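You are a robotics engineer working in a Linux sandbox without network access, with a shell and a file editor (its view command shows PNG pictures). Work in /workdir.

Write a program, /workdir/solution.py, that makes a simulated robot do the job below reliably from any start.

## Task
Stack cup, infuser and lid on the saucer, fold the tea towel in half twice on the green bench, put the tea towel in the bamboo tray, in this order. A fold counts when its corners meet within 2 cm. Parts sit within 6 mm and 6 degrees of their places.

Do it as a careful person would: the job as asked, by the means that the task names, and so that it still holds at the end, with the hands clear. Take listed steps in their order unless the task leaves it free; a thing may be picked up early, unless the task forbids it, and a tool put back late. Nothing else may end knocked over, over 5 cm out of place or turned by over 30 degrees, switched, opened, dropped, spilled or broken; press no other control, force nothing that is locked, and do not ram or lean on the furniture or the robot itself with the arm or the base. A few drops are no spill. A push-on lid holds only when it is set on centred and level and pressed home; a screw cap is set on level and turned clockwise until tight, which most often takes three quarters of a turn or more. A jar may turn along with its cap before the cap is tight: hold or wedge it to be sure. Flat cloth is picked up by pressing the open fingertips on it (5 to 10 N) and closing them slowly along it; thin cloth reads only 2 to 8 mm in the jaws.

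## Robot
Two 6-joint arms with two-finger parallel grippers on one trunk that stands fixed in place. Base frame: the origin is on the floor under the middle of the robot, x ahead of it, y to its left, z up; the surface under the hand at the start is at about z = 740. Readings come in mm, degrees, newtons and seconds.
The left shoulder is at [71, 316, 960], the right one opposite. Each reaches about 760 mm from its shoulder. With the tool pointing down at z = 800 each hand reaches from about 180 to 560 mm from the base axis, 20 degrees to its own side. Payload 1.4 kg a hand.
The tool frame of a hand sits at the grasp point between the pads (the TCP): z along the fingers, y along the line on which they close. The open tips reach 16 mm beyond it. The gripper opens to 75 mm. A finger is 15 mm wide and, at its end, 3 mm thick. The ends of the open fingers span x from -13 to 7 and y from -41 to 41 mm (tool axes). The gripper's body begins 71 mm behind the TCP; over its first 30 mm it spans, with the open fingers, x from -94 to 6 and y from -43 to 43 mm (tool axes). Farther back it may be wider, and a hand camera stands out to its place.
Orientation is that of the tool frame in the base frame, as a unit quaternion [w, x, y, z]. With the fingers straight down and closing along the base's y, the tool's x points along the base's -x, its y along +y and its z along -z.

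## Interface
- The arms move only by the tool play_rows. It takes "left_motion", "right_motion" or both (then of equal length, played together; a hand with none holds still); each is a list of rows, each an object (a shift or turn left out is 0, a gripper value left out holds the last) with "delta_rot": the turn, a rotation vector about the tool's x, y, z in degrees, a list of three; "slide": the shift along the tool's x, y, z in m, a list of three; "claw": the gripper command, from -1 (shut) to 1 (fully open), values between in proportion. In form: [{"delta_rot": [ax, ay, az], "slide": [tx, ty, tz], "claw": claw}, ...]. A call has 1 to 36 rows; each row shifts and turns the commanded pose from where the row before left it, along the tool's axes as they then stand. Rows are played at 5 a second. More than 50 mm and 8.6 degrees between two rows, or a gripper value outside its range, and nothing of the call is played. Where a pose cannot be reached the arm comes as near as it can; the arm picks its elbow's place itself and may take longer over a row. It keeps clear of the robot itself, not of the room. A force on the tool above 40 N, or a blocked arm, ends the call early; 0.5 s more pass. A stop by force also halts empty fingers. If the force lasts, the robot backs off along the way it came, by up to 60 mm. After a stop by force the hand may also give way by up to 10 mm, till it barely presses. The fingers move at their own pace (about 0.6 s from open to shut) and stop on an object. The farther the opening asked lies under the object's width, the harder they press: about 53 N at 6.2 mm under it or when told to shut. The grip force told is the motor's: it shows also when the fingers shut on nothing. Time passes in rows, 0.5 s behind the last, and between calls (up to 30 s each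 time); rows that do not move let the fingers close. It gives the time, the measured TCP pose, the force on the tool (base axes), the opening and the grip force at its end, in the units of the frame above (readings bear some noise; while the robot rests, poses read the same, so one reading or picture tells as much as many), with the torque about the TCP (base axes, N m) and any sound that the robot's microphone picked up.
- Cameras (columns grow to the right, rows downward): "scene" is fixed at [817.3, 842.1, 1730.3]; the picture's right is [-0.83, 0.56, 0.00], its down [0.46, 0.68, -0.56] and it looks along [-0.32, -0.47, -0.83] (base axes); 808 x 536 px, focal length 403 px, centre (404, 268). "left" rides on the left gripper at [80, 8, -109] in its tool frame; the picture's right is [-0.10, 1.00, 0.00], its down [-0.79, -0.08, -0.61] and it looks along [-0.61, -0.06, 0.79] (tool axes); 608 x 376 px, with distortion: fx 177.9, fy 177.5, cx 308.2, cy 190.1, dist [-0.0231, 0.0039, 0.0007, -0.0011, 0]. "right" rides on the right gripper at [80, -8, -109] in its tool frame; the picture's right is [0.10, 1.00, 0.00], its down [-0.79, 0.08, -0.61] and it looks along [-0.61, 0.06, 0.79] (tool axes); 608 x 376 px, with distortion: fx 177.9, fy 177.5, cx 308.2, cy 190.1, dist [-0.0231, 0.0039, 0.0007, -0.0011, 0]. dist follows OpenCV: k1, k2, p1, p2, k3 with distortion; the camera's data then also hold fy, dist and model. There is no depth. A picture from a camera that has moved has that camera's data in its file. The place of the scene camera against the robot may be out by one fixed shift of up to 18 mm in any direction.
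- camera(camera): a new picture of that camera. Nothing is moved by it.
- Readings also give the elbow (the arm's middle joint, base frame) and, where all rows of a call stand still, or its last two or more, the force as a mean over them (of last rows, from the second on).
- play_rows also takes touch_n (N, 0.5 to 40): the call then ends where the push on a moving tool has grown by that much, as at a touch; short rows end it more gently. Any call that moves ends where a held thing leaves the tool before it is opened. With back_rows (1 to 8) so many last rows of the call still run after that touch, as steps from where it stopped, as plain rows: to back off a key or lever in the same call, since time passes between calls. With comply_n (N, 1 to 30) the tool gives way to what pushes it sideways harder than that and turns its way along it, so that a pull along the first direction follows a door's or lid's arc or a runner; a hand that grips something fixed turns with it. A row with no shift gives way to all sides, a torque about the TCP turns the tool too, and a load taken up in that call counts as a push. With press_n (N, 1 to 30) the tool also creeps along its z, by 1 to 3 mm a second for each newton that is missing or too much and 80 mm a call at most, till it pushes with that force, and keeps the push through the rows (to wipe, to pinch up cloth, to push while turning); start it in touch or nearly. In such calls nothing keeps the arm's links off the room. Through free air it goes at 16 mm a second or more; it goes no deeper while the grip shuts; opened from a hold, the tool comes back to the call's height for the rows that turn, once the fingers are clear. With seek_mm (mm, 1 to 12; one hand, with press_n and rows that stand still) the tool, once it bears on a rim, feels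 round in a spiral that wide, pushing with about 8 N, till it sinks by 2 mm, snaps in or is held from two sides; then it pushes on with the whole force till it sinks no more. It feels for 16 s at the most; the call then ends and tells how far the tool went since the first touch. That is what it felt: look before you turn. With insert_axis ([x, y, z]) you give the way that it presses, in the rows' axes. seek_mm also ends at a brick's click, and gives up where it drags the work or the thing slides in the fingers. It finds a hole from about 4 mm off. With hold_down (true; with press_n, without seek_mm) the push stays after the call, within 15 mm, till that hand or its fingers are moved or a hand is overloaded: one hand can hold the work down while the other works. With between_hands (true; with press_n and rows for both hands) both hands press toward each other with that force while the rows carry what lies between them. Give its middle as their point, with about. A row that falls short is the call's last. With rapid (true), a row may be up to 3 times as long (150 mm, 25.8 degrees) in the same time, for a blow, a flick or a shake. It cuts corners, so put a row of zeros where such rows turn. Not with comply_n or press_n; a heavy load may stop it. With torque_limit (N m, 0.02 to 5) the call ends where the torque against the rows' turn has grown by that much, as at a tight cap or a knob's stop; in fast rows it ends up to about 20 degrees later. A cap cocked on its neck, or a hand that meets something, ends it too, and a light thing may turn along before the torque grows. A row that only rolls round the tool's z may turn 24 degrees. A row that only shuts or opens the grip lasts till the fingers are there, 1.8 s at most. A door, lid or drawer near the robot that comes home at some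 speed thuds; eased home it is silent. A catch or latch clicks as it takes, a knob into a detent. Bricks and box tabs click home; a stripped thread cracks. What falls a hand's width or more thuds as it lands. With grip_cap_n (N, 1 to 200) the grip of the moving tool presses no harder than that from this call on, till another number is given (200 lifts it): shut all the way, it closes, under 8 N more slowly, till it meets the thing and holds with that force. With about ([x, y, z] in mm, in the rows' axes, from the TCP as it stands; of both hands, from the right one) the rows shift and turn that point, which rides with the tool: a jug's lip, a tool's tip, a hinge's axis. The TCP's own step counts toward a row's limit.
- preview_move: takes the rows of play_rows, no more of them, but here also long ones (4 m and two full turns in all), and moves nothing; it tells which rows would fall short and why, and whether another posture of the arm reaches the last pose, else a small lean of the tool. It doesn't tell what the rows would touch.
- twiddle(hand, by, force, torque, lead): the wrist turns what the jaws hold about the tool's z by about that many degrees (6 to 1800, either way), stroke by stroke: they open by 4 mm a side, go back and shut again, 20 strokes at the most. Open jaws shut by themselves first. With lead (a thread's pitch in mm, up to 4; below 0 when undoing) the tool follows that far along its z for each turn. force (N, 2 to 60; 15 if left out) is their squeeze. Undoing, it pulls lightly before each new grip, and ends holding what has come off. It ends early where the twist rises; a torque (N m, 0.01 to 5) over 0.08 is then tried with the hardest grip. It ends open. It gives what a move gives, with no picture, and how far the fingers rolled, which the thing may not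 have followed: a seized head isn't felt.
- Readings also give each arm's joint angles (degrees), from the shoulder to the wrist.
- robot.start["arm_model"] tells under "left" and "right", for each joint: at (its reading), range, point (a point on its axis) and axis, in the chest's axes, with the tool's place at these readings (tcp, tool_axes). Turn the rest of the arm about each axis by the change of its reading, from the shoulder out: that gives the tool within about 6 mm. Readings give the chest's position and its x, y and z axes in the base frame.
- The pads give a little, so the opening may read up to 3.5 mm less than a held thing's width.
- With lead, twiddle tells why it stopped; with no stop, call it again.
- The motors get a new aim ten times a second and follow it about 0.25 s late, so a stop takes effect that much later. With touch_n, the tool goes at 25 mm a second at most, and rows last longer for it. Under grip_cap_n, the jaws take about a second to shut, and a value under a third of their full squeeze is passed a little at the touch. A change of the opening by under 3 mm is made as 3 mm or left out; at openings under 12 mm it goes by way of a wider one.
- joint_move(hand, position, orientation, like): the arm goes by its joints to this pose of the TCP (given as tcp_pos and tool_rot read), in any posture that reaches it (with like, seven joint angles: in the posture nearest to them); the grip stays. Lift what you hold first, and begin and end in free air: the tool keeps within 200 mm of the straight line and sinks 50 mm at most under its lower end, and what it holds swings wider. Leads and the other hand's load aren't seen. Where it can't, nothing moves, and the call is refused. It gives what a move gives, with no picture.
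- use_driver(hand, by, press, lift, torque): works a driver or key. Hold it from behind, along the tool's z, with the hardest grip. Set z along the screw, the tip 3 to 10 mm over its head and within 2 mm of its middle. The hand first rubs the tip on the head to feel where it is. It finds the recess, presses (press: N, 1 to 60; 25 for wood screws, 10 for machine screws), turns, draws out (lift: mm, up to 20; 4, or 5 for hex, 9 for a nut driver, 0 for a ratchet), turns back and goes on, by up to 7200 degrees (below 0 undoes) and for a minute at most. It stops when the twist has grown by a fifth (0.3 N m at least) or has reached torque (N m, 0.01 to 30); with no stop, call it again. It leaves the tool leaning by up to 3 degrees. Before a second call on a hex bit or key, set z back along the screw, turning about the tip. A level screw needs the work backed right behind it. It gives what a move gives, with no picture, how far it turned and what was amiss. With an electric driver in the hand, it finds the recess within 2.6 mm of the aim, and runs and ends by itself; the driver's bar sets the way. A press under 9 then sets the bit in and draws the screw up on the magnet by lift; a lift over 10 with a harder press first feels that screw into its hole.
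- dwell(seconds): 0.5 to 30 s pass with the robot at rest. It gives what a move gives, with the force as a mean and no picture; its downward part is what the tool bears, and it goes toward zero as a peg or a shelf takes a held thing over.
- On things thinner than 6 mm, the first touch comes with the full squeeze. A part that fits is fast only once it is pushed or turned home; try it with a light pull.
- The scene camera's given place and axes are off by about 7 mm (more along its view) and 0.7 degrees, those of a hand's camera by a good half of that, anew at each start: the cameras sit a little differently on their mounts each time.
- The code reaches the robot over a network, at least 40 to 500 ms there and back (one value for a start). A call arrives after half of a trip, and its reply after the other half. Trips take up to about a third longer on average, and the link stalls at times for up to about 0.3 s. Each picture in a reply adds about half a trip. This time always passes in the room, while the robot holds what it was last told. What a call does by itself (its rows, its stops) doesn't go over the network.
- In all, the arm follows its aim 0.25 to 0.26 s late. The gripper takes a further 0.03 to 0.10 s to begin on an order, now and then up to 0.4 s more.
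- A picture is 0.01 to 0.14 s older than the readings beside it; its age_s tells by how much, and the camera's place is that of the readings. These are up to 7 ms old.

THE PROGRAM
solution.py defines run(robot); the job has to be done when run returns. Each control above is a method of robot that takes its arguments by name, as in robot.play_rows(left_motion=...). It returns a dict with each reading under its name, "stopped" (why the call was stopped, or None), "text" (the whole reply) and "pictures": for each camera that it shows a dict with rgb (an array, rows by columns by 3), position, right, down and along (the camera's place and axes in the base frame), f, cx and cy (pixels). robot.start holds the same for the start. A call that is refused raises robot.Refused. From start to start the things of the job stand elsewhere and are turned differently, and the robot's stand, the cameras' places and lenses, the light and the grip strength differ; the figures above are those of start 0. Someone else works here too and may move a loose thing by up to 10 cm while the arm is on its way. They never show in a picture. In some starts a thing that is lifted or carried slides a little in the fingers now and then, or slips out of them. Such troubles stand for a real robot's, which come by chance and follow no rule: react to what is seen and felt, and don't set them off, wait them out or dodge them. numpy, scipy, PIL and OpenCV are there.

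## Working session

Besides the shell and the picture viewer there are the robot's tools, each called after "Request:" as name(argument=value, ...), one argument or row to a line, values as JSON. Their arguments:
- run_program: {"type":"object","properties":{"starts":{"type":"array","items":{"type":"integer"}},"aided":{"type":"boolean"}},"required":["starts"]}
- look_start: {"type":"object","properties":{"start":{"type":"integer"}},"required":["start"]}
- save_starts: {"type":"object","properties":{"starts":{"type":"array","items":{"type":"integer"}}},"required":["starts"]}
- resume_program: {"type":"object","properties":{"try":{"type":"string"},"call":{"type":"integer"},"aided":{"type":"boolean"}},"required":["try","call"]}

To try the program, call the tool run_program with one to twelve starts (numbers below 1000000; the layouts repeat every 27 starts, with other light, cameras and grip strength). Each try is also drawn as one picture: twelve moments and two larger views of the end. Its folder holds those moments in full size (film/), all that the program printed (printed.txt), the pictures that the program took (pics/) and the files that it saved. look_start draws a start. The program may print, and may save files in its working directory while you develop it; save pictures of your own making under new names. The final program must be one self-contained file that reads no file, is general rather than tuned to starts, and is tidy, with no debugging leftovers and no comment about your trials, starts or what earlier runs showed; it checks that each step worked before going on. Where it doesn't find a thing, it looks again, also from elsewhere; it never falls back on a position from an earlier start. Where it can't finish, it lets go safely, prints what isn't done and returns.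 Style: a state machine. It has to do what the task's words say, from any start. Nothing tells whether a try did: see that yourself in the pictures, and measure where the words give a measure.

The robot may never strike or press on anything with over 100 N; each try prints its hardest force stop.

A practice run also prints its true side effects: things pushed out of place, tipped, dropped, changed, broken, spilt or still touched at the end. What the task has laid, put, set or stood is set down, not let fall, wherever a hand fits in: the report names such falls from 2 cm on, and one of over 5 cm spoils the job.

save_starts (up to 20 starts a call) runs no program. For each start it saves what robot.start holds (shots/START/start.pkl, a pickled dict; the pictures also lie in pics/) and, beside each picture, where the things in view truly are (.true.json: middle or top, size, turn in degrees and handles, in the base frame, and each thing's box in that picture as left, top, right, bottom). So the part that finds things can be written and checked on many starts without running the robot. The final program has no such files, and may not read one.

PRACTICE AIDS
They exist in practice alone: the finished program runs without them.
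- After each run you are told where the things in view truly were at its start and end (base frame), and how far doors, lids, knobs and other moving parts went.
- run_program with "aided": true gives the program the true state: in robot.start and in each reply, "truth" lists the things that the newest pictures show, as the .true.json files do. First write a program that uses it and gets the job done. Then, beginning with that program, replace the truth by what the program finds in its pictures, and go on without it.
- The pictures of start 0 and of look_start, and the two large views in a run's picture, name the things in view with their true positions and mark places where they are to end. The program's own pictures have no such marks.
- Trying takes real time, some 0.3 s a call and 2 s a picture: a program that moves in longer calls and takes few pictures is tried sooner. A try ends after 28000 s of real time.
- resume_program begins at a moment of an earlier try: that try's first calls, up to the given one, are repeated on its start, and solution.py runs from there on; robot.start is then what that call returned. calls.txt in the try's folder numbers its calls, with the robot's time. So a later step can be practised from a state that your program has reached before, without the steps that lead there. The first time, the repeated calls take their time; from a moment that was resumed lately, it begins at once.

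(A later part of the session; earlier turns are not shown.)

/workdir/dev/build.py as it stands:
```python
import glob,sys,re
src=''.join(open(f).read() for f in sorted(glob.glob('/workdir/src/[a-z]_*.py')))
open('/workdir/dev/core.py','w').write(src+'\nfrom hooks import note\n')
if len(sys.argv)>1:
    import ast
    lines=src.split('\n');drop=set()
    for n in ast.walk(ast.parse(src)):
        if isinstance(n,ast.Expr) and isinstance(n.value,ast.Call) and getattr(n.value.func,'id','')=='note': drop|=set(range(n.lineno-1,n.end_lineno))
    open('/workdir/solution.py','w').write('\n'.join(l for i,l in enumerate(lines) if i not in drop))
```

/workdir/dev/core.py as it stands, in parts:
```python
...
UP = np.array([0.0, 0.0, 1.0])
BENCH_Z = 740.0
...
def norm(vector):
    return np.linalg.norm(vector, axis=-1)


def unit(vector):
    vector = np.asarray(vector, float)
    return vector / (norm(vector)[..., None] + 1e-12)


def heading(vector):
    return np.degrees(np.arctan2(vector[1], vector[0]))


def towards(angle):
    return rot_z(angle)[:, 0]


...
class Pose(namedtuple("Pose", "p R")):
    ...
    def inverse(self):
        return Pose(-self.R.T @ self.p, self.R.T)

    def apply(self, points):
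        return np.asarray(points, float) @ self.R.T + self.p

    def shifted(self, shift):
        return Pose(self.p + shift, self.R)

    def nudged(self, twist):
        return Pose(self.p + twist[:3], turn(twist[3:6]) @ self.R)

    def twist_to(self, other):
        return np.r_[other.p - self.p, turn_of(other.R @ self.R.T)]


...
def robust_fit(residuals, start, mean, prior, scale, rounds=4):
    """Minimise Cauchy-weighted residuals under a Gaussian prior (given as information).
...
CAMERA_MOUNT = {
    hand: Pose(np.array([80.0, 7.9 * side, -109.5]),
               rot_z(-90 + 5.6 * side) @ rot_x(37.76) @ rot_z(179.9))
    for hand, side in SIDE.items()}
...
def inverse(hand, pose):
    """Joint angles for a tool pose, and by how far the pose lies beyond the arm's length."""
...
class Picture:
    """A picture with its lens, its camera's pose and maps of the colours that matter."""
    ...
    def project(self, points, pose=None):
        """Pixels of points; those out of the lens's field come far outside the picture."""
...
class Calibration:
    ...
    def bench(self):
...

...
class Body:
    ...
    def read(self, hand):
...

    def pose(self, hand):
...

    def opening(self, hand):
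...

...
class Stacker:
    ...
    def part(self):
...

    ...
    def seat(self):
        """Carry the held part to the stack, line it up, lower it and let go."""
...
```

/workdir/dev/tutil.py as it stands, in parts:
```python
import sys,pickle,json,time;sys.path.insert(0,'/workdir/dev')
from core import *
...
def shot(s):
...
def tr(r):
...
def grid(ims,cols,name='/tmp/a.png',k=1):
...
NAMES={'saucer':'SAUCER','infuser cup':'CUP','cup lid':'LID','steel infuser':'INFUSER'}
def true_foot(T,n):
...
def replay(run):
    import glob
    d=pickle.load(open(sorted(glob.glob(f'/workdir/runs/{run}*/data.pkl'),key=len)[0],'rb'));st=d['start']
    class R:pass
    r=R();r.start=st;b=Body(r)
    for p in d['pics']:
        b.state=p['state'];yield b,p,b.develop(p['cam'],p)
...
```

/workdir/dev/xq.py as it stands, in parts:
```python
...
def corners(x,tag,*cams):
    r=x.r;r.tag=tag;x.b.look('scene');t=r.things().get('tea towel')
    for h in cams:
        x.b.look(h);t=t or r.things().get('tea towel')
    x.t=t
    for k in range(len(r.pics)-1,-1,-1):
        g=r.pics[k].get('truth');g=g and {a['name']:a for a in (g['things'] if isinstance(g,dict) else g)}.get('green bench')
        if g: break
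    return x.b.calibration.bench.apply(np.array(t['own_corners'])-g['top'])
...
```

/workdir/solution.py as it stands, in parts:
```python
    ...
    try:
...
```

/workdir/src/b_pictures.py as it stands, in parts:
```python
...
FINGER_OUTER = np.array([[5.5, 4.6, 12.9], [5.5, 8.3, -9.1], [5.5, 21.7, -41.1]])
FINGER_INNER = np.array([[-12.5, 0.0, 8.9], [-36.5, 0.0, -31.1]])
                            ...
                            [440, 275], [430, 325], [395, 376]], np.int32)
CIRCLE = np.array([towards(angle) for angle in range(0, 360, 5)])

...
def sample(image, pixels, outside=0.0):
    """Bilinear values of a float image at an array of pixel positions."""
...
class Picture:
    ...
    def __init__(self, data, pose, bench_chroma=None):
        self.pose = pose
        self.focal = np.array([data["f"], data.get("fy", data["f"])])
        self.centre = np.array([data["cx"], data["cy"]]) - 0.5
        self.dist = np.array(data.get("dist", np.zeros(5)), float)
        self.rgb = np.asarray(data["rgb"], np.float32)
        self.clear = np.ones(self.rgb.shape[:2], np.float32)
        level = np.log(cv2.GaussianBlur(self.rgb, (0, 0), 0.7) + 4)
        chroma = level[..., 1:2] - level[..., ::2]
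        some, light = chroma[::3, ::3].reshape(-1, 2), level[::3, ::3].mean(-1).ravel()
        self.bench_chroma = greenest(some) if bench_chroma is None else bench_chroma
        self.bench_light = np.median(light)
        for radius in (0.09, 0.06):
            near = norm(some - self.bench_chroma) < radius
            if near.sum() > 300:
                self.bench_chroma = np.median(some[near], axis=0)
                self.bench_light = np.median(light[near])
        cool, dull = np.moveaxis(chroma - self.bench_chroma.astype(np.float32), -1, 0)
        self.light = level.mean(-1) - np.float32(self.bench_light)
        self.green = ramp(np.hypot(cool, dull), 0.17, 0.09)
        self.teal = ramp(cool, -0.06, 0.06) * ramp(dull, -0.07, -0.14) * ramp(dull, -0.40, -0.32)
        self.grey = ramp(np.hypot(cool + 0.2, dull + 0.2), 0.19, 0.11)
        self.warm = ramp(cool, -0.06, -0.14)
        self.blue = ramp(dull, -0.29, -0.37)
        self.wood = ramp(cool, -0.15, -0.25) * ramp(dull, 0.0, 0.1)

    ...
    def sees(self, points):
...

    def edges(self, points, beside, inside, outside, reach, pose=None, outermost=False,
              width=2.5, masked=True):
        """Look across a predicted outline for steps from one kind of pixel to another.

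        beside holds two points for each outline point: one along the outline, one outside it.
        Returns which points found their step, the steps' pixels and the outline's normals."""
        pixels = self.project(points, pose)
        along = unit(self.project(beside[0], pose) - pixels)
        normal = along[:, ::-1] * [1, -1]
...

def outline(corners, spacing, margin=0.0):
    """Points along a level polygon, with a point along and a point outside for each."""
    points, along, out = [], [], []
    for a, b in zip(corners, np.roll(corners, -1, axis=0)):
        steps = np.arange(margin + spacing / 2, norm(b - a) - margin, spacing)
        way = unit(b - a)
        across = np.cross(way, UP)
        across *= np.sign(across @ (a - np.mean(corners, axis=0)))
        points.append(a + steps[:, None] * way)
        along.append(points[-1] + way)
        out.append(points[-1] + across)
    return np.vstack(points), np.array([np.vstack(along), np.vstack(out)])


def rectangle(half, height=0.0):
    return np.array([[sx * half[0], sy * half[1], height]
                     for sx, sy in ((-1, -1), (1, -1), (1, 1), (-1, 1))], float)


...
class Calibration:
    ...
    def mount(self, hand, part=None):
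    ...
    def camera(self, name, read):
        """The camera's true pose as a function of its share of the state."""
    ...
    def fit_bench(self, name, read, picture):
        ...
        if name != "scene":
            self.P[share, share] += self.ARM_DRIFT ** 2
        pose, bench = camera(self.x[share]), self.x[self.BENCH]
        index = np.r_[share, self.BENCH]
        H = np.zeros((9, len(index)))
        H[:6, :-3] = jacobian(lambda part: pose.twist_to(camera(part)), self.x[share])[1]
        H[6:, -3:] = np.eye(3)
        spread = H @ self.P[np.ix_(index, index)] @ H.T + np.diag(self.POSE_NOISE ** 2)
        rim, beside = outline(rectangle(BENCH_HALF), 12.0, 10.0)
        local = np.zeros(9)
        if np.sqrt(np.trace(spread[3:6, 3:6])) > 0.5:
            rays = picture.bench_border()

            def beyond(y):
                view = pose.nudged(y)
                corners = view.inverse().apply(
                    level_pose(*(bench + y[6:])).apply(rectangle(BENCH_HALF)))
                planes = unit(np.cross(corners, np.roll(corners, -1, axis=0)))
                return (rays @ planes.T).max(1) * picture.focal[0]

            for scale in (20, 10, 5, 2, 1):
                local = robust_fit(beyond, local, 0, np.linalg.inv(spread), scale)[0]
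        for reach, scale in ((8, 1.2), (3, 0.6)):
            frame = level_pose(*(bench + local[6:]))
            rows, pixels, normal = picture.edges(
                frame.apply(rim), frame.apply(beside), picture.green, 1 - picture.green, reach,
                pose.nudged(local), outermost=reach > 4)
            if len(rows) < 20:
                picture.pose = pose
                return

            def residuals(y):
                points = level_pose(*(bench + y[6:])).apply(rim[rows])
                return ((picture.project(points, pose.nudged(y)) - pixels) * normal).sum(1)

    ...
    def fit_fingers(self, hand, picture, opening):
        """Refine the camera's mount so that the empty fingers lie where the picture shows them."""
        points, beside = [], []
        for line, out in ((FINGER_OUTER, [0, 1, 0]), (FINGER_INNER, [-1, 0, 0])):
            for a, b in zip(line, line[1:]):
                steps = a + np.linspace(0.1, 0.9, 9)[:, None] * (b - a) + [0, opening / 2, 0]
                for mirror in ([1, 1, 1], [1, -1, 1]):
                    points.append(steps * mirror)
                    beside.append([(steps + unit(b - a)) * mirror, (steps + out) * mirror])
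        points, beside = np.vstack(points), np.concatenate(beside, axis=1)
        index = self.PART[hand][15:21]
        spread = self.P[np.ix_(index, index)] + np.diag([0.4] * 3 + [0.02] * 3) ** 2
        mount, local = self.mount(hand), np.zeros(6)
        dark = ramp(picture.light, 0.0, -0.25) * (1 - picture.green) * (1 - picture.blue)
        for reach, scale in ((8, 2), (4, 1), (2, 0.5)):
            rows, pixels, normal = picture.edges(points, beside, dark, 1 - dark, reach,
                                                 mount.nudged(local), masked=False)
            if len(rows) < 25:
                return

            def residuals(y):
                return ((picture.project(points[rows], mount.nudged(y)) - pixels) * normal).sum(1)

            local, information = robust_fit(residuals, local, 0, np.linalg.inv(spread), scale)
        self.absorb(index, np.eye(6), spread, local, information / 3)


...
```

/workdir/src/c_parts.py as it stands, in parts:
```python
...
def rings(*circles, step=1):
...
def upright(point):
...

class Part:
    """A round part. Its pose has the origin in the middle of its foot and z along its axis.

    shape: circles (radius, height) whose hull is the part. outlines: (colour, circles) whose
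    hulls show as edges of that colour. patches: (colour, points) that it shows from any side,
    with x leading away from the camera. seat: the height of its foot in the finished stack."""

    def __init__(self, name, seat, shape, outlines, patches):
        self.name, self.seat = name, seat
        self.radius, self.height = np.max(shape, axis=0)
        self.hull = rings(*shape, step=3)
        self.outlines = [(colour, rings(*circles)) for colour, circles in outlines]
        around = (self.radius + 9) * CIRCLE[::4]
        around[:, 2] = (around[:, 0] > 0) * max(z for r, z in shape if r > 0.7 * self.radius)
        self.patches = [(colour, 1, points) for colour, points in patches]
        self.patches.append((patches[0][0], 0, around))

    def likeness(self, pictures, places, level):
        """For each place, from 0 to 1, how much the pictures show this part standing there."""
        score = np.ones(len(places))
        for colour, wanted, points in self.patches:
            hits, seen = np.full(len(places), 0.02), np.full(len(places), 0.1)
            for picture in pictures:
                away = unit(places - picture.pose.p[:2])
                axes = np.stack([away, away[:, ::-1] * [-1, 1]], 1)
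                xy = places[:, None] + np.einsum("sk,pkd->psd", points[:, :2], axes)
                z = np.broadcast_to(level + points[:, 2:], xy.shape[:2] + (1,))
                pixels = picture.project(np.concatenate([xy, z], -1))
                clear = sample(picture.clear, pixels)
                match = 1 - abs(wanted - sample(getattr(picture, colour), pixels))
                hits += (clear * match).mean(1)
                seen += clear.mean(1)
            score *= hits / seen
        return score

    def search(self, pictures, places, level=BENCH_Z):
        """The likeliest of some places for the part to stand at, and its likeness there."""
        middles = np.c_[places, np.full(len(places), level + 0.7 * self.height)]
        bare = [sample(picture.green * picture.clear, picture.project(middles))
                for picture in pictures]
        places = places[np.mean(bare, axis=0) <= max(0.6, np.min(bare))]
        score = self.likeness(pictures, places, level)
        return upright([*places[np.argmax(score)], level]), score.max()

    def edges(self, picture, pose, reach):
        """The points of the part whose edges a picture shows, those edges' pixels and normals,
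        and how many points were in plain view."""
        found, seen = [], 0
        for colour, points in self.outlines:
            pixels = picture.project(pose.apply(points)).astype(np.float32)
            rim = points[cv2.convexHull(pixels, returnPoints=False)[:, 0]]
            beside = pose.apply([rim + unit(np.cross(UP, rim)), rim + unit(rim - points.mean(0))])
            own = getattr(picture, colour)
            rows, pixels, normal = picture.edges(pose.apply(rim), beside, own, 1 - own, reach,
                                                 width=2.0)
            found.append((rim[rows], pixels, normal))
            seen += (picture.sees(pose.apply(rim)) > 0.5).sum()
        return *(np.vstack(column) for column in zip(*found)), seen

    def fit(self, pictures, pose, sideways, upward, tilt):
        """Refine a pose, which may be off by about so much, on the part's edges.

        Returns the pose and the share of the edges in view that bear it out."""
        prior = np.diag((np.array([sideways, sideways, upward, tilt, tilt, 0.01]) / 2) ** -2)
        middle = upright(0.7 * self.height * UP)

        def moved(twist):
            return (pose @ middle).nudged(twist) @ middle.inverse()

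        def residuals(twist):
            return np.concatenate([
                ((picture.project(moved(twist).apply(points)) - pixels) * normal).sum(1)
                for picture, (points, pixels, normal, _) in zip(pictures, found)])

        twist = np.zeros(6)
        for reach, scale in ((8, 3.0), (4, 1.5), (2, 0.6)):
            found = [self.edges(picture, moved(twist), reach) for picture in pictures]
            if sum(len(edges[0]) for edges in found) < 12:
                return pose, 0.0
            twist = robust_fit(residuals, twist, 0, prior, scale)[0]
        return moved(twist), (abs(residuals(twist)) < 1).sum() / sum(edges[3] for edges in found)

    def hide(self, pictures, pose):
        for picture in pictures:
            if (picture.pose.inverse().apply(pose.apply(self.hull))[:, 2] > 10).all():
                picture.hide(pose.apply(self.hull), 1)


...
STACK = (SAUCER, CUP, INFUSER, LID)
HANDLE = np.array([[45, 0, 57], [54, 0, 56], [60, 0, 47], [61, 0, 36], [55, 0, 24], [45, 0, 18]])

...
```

View /tmp/a.png

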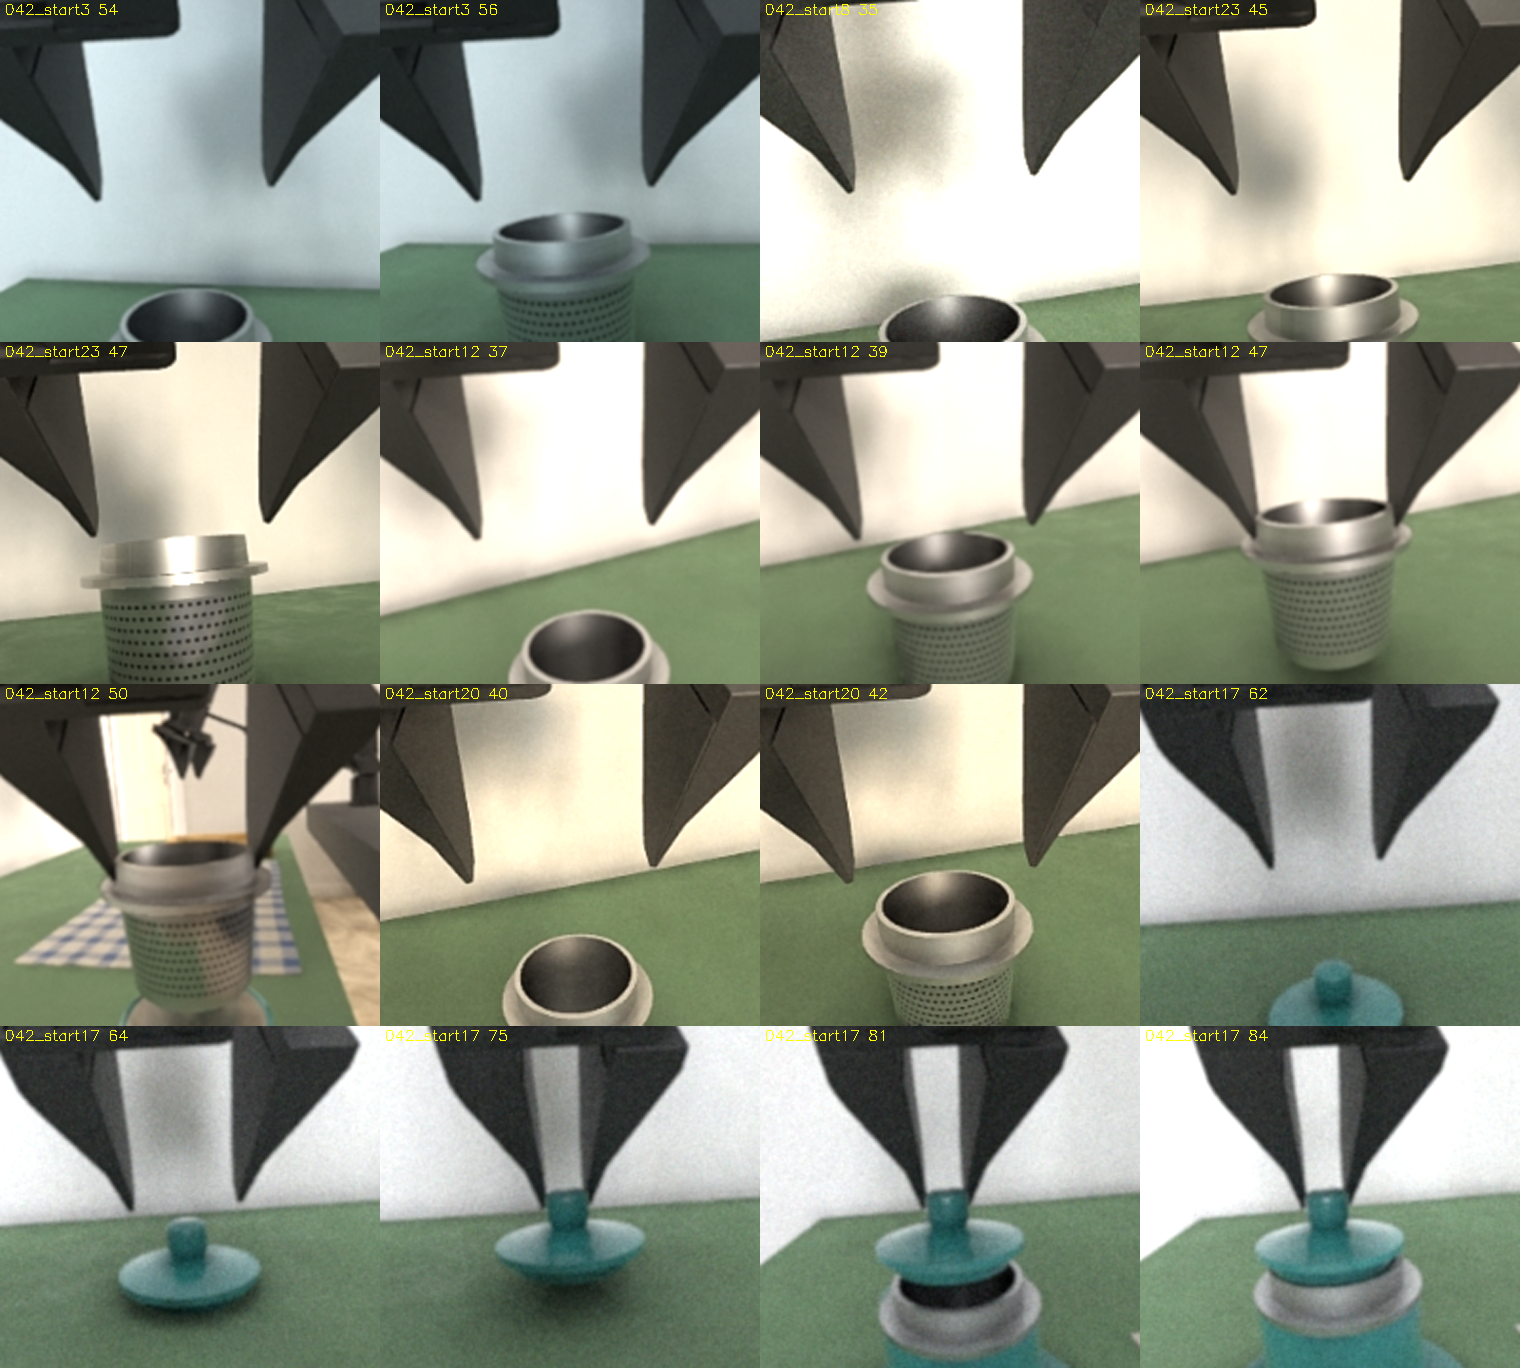

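```bash
cd /workdir
python3 - <<'E'
import sys;sys.path.insert(0,'/workdir/dev')
from tutil import *
d,T=shot(0)
for n in NAMES: print(T[n])
E
cat > /tmp/cache.py <<'E'
import sys,glob;sys.path.insert(0,'/workdir/dev')
from tutil import *
out=[]
for run in sorted(glob.glob('/workdir/runs/04[0-2]_*')):
    name=run.split('/')[-1];k=0
    d=pickle.load(open(run+'/data.pkl','rb'))
    for b,p,P in replay(name):
        if p['cam']!='left': continue
        T=tr(p['truth']);bench=b.calibration.bench
        if 'green bench' in T: top=np.array(T['green bench']['top'],float)
        feet={NAMES[n]:bench.apply(true_foot(T,n)-top) for n in NAMES if n in T}
        nxt=d['log'][p['call']][3] if p['call']<len(d['log']) else ''
        out.append(dict(run=name,call=p['call'],data={k:v for k,v in p.items() if k in('rgb','f','fy','cx','cy','dist')},pose=tuple(P.pose),clear=P.clear.astype(np.uint8),chroma=P.bench_chroma,feet=feet,T=T,tool=tuple(b.pose('left')),w=b.opening('left'),tag=nxt))
pickle.dump(out,open('/tmp/cache.pkl','wb'));print(len(out))
E
time python3 /tmp/cache.py
```

```text
{'name': 'saucer', 'centre': [477.0, 398.0, 748.0], 'size': [124.0, 124.0, 17.0], 'yaw': -87.0, 'tilt': 0, 'foot_top_z': [740.0, 757.0], 'box': [422, 193, 477, 227]}
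{'name': 'infuser cup', 'centre': [308.0, 425.0, 776.0], 'size': [101.0, 71.0, 72.0], 'yaw': 109.0, 'tilt': 0, 'foot_top_z': [740.0, 812.0], 'box': [482, 135, 566, 187]}
{'name': 'cup lid', 'centre': [693.0, 327.0, 755.0], 'size': [62.0, 62.0, 31.0], 'yaw': -67.0, 'tilt': 0, 'foot_top_z': [740.0, 771.0]}
{'name': 'steel infuser', 'centre': [432.0, 558.0, 769.0], 'size': [72.0, 72.0, 58.0], 'yaw': 110.0, 'tilt': 0, 'foot_top_z': [740.0, 798.0], 'box': [503, 192, 554, 225]}
249
real	0m12.617s
user	0m11.833s
sys	0m0.998s
```

```bash
cd /workdir; cat > /tmp/big.py <<'E'
import sys;sys.path.insert(0,'/workdir/dev')
from tutil import *
C=pickle.load(open('/tmp/cache.pkl','rb'))
def get(run,call): return min((c for c in C if c['run']==run),key=lambda c:abs(c['call']-call))
ims=[]
for run,call,n in(('042_start23',47,'INFUSER'),('042_start3',56,'INFUSER'),('042_start17',64,'LID'),('042_start17',75,'LID'),('042_start17',87,'CUP'),('042_start12',50,'CUP')):
    c=get(run,call);P=Picture(c['data'],Pose(*c['pose']),c['chroma']);h={'INFUSER':29,'LID':15,'CUP':50}[n]
    u=P.project([c['feet'][n]+h*UP])[0].astype(int);half={'INFUSER':55,'LID':45,'CUP':80}[n]
    im=np.clip(P.rgb*1.2,0,255).astype(np.uint8)[max(0,u[1]-half):u[1]+half,u[0]-half:u[0]+half][::-1,::-1]
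    ims.append(cv2.resize(im,(500,500),interpolation=cv2.INTER_CUBIC))
grid(ims,3)
E
python3 /tmp/big.py
```

```text
(no output)
```

View /tmp/a.png

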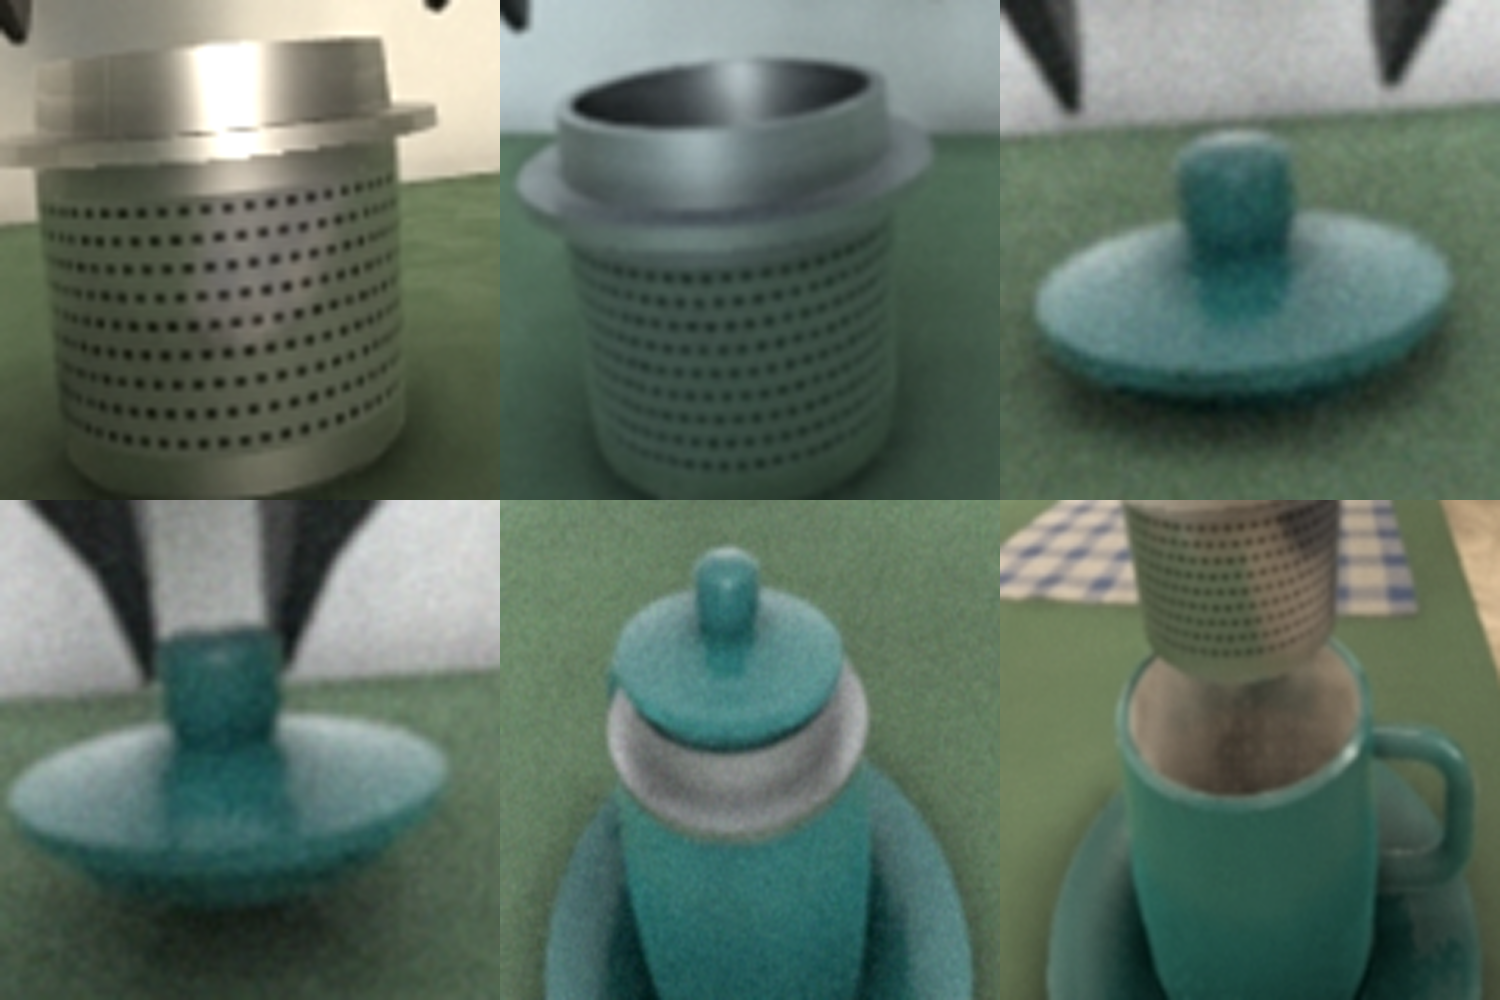

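```bash
cd /workdir; cp -r src /tmp/src_042; python3 - <<'E'
import re
s=open('src/c_parts.py').read()
a=s.index('class Part:');b=s.index('HANDLE = ')
new='''class Part:
    """A round part. Its pose has the origin in the middle of its foot and z along its axis.

    seat: the height of its foot in the finished stack. profile: (radius, height) of its outside,
    from the foot up. creases: circles on it that show as edges. patches: (colour, points) that
    it shows from above, with x leading away from the camera."""

    def __init__(self, name, seat, profile, creases, patches):
        self.name, self.seat, self.creases = name, seat, creases
        self.radius, self.height = np.max(profile, axis=0)
        self.profile = np.array([(0, 0), *profile, (0, self.height)], float)
        self.hull = rings(*profile, step=3)
        around = (self.radius + 9) * CIRCLE[::4]
        around[:, 2] = (around[:, 0] > 0) * max(z for r, z in profile if r > 0.7 * self.radius)
        self.patches = [(colour, 1, points) for colour, points in patches]
        self.patches.append((patches[0][0], 0, around))

    def likeness(self, pictures, places, level):
        """For each place, from 0 to 1, how much the pictures show this part standing there."""
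        score = np.ones(len(places))
        for colour, wanted, points in self.patches:
            hits, seen = np.full(len(places), 0.02), np.full(len(places), 0.1)
            for picture in pictures:
                away = unit(places - picture.pose.p[:2])
                axes = np.stack([away, away[:, ::-1] * [-1, 1]], 1)
                xy = places[:, None] + np.einsum("sk,pkd->psd", points[:, :2], axes)
                z = np.broadcast_to(level + points[:, 2:], xy.shape[:2] + (1,))
                pixels = picture.project(np.concatenate([xy, z], -1))
                clear = sample(picture.clear, pixels)
                match = 1 - abs(wanted - sample(getattr(picture, colour), pixels))
                hits += (clear * match).mean(1)
                seen += clear.mean(1)
            score *= hits / seen
        return score

    def search(self, pictures, places, level=BENCH_Z):
        """The likeliest of some places for the part to stand at, and its likeness there."""
        middles = np.c_[places, np.full(len(places), level + 0.7 * self.height)]
        bare = [sample(picture.green * picture.clear, picture.project(middles))
                for picture in pictures]
        places = places[np.mean(bare, axis=0) <= max(0.6, np.min(bare))]
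        score = self.likeness(pictures, places, level)
        return upright([*places[np.argmax(score)], level]), score.max()

    def contour(self, eye):
        """The points at which an eye sees the part's edges, and the edges' directions."""
        corners, sides = self.profile, np.diff(self.profile, axis=0)
        out, rise = (sides[:, ::-1] * [1, -1]).T
        level = rise * eye[2] - out * corners[:-1, 0] - rise * corners[:-1, 1]
        facing = out[:, None] * (CIRCLE @ eye) + level[:, None] > 0
        points, along = [], []
        for (radius, height), rim in [*zip(corners[1:], facing[:-1] != facing[1:]),
                                      *((crease, slice(None)) for crease in self.creases)]:
            some = CIRCLE[rim][::max(1, round(24 / radius))]
            points.append(radius * some + height * UP)
            along.append(np.cross(UP, some))
        for corner, side, cosine in zip(corners, sides, -level / (out * norm(eye[:2]) + 1e-9)):
            for sign in (1, -1) if abs(cosine) < 1 else ():
                axes = np.array([towards(heading(eye) + sign * np.degrees(np.arccos(cosine))), UP])
                steps = np.arange(1.5, norm(side) - 1, 2.5)[:, None]
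                points.append((corner + steps * unit(side)) @ axes)
                along.append(np.tile(unit(side) @ axes, (len(steps), 1)))
        points, along = np.vstack(points), np.vstack(along)
        rays = points + np.arange(1.5, 2 * self.radius, 1.5)[:, None, None] * unit(eye - points)
        solid = np.interp(rays[..., 2], corners[:, 1], corners[:, 0], left=0, right=0)
        shown = (norm(rays[..., :2]) > solid - 0.3).all(0)
        return points[shown], along[shown]

    def in_view(self, picture, pose):
        points, along = self.contour(pose.inverse().apply(picture.pose.p))
        shown = picture.sees(pose.apply(points)) > 0.5
        return points[shown], along[shown]

    def align(self, pictures, pose, sideways, upward):
        """Shift a pose, by up to so much, to where the contour meets the strongest edges."""
        limits = np.array([sideways, sideways, upward])
        steps = [np.arange(-(limit // 1.5), limit // 1.5 + 1) * 1.5 for limit in limits]
        shifts = np.stack(np.meshgrid(*steps), -1).reshape(-1, 3)
        score = np.zeros(len(shifts))
        for picture in pictures:
            points, along = self.in_view(picture, pose)
            if len(points):
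                normal = picture.across(pose.apply(points), pose.apply(points + along))[1]
                pixels = picture.project(pose.apply(points) + shifts[:, None])
                score += np.sqrt(picture.steepness(pixels, normal)).sum(1)
        return pose.shifted(shifts[np.argmax(score * (1 - 0.04 * norm(shifts / limits) ** 2))])

    def fit(self, pictures, pose, sideways, upward, tilt):
        """Refine a pose, which may be off by about so much, on the part's edges.

        Returns the pose and the share of the contour in view that bears it out."""
        prior = np.diag((np.array([sideways, sideways, upward, tilt, tilt, 0.01]) / 2) ** -2)
        middle = upright(0.7 * self.height * UP)

        def moved(twist):
            return (pose @ middle).nudged(twist) @ middle.inverse()

        def residuals(twist):
            return np.concatenate([
                ((picture.project(moved(twist).apply(points)) - pixels) * normal).sum(1)
                for picture, points, pixels, normal in found])

        twist = pose.twist_to(self.align(pictures, pose, sideways, upward))
        for reach, scale in ((3, 1.5), (2, 1.0), (2, 0.6)):
            found, seen, guess = [], 0, moved(twist)
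            for picture in pictures:
                points, along = self.in_view(picture, guess)
                if len(points):
                    rows, *edges = picture.edges(guess.apply(points), guess.apply(points + along),
                                                 reach)
                    found.append((picture, points[rows], *edges))
                    seen += len(points)
            if sum(len(edges[1]) for edges in found) < 12:
                return pose, 0.0
            twist = robust_fit(residuals, twist, 0, prior, scale)[0]
        return moved(twist), (abs(residuals(twist)) < 1).sum() / seen

    def hide(self, pictures, pose):
        for picture in pictures:
            if (picture.pose.inverse().apply(pose.apply(self.hull))[:, 2] > 10).all():
                picture.hide(pose.apply(self.hull), 1)


SAUCER = Part("saucer", 0.0, [(34, 0), (60, 13), (62, 16), (61, 17)], [],
              [("teal", rings((55, 14), (44, 10), step=4))])
CUP = Part("cup", 5.0, [(30, 0), (35, 10), (35.5, 70), (34.5, 72)], [(32.0, 72)],
           [("warm", rings((22, 72), (8, 72), step=8)),
            ("teal", np.vstack([34 * CIRCLE[24:49:4] + z * UP for z in (35, 50, 65)]))])
INFUSER = Part("infuser", 33.0,
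               [(26.5, 0), (28.5, 44), (36, 44), (36, 47), (28.5, 47), (28.5, 58)], [(26.3, 58)],
               [("grey", rings((31, 46), step=4)), ("grey", rings((16, 58), step=8))])
LID = Part("lid", 85.0,
           [(25, 0), (25, 6), (31, 6), (31, 9), (20, 13), (7.5, 15), (8.5, 18), (8.5, 29), (6.5, 31)],
           [], [("teal", rings((25, 8), (13, 12), step=6))])
STACK = (SAUCER, CUP, INFUSER, LID)
'''
open('src/c_parts.py','w').write(s[:a]+new+s[b:])

s=open('src/b_pictures.py').read()
a=s.index('    def edges(');b=s.index('def outline(')
new='''    def across(self, points, onward, pose=None):
        """The pixels of points on a line, and its normals there: to the right of its way."""
        pixels = self.project(points, pose)
        return pixels, unit(self.project(onward, pose) - pixels)[:, ::-1] * [-1, 1]

    def steepness(self, pixels, normal):
        """How fast the colour changes at pixels in these directions, against the grain."""
        change = sample(self.smooth, pixels + normal) - sample(self.smooth, pixels - normal)
        return norm(change) / self.grain * (sample(self.clear, pixels) > 0.5)

    def edges(self, points, onward, reach, inside=None, pose=None, outermost=False, masked=True):
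        """Look across a predicted line for edges, if asked only for those of one kind of pixel,
        which is to lie on the line's left. onward holds points a little farther along the line.

        Returns which points found their edge, the edges' pixels and the line's normals."""
        pixels, normal = self.across(points, onward, pose)
        along = normal[:, ::-1] * [1, -1]
        offsets = np.arange(-2 * reach - 10, 2 * reach + 11) / 2
        lines = pixels[:, None] + offsets[None, :, None] * normal[:, None]

        def band(image):
            return sum(sample(image, lines + k * along[:, None]) for k in (-1, 0, 1)) / 3

        slope = norm(gaussian_filter1d(band(self.rgb), 1.4, axis=1, order=1))
        valid = (slope >= np.roll(slope, 1, axis=1)) & (slope > np.roll(slope, -1, axis=1))
        valid &= (abs(offsets) <= reach) & (slope > (1.0 if inside is not None else FAINT * self.grain))
        score = np.sqrt(slope) * np.exp(offsets / 6 if outermost else -0.5 * (offsets / reach) ** 2)
        if masked:
            valid &= uniform_filter1d(band(self.clear), 7 if inside is None else 13, axis=1) > 0.99
        if inside is not None:
            share = uniform_filter1d(band(inside), 4, axis=1)
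            before, after = np.roll(share, 4, axis=1), 1 - np.roll(share, -3, axis=1)
            valid &= (before > 0.5) & (after > 0.5)
            score *= before * after
        rows = np.flatnonzero(valid.any(1))
        best = (valid * score)[rows].argmax(1)
        a, b, c = (slope[rows, best + k] for k in (-1, 0, 1))
        found = offsets[best] + 0.25 * (a - c) / (a - 2 * b + c - 1e-9)
        return rows, pixels[rows] + found[:, None] * normal[rows], normal[rows]


'''
s=s[:a]+new+s[b:]
a=s.index('def outline(');b=s.index('def rectangle(')
s=s[:a]+'''def outline(corners, spacing, margin=0.0):
    """Points along a polygon, and for each a point a little farther along."""
    points, onward = [], []
    for a, b in zip(corners, np.roll(corners, -1, axis=0)):
        steps = np.arange(margin + spacing / 2, norm(b - a) - margin, spacing)[:, None]
        points.append(a + steps * unit(b - a))
        onward.append(a + (steps + 1) * unit(b - a))
    return np.vstack(points), np.vstack(onward)


'''+s[b:]
s=s.replace('''        level = np.log(cv2.GaussianBlur(self.rgb, (0, 0), 0.7) + 4)
''','''        self.smooth = cv2.GaussianBlur(self.rgb, (0, 0), 0.7)
        self.grain = 1.0 + np.median(norm(self.smooth[2::3, ::3] - self.smooth[:-2:3, ::3]))
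        level = np.log(self.smooth + 4)
''')
s=s.replace('CIRCLE = np','FAINT = 0.3\nCIRCLE = np',1)
s=s.replace('rim, beside = outline','rim, onward = outline')
s=s.replace('''            rows, pixels, normal = picture.edges(
                frame.apply(rim), frame.apply(beside), picture.green, 1 - picture.green, reach,
                pose.nudged(local), outermost=reach > 4)''','''            rows, pixels, normal = picture.edges(frame.apply(rim), frame.apply(onward), reach,
                                                 picture.green, pose.nudged(local), reach > 4)''')
a=s.index('        points, beside = [], []');b=s.index('        index = self.PART[hand][15:21]')
s=s[:a]+'''        points, onward = [], []
        for line, sense in ((FINGER_OUTER, SO), (FINGER_INNER, SI)):
            for a, b in zip(line, line[1:]):
                steps = a + np.linspace(0.1, 0.9, 9)[:, None] * (b - a) + [0, opening / 2, 0]
                for side in (1, -1):
                    points.append(steps * [1, side, 1])
                    onward.append((steps + sense * side * unit(b - a)) * [1, side, 1])
        points, onward = np.vstack(points), np.vstack(onward)
'''+s[b:]
s=s.replace('''picture.edges(points, beside, dark, 1 - dark, reach,
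                                                 mount.nudged(local), masked=False)''','''picture.edges(points, onward, reach, dark, mount.nudged(local),
                                                 masked=False)''')
open('src/b_pictures.py','w').write(s)
E
python3 dev/build.py; python3 - <<'E'
import sys;sys.path.insert(0,'/workdir/dev')
from tutil import *
C=pickle.load(open('/tmp/cache.pkl','rb'));c=C[0];P=Picture(c['data'],Pose(*c['pose']),c['chroma'])
m=CAMERA_MOUNT['left']
for line,out in((FINGER_OUTER,[0,1,0]),(FINGER_INNER,[-1,0,0])):
    a,b=line[:2]+[0,37,0];px,n=P.across([a],[a+unit(b-a)],m);print(((P.project([a+out],m)-px)*n).sum())
pts,on=outline(rectangle([20,20])+[400,300,740],10);px,n=P.across(pts,on);print(((px-P.project([[400,300,740]]))*n).sum(1))
print([round(float(Picture(c['data'],Pose(*c['pose']),c['chroma']).grain),1) for c in C[::12]])
E
```

```text
-1.0541907891163627
0.21355301617227368
[9.26 9.26 9.26 9.26 8.12 8.12 8.12 8.12 9.32 9.32 9.32 9.32 8.65 8.65 8.65 8.65]
[3.4, 4.5, 2.6, 3.9, 4.0, 3.8, 3.2, 2.5, 4.8, 4.3, 4.0, 3.1, 2.7, 2.6, 3.7, 2.8, 3.2, 2.7, 2.5, 4.5, 4.0]
```

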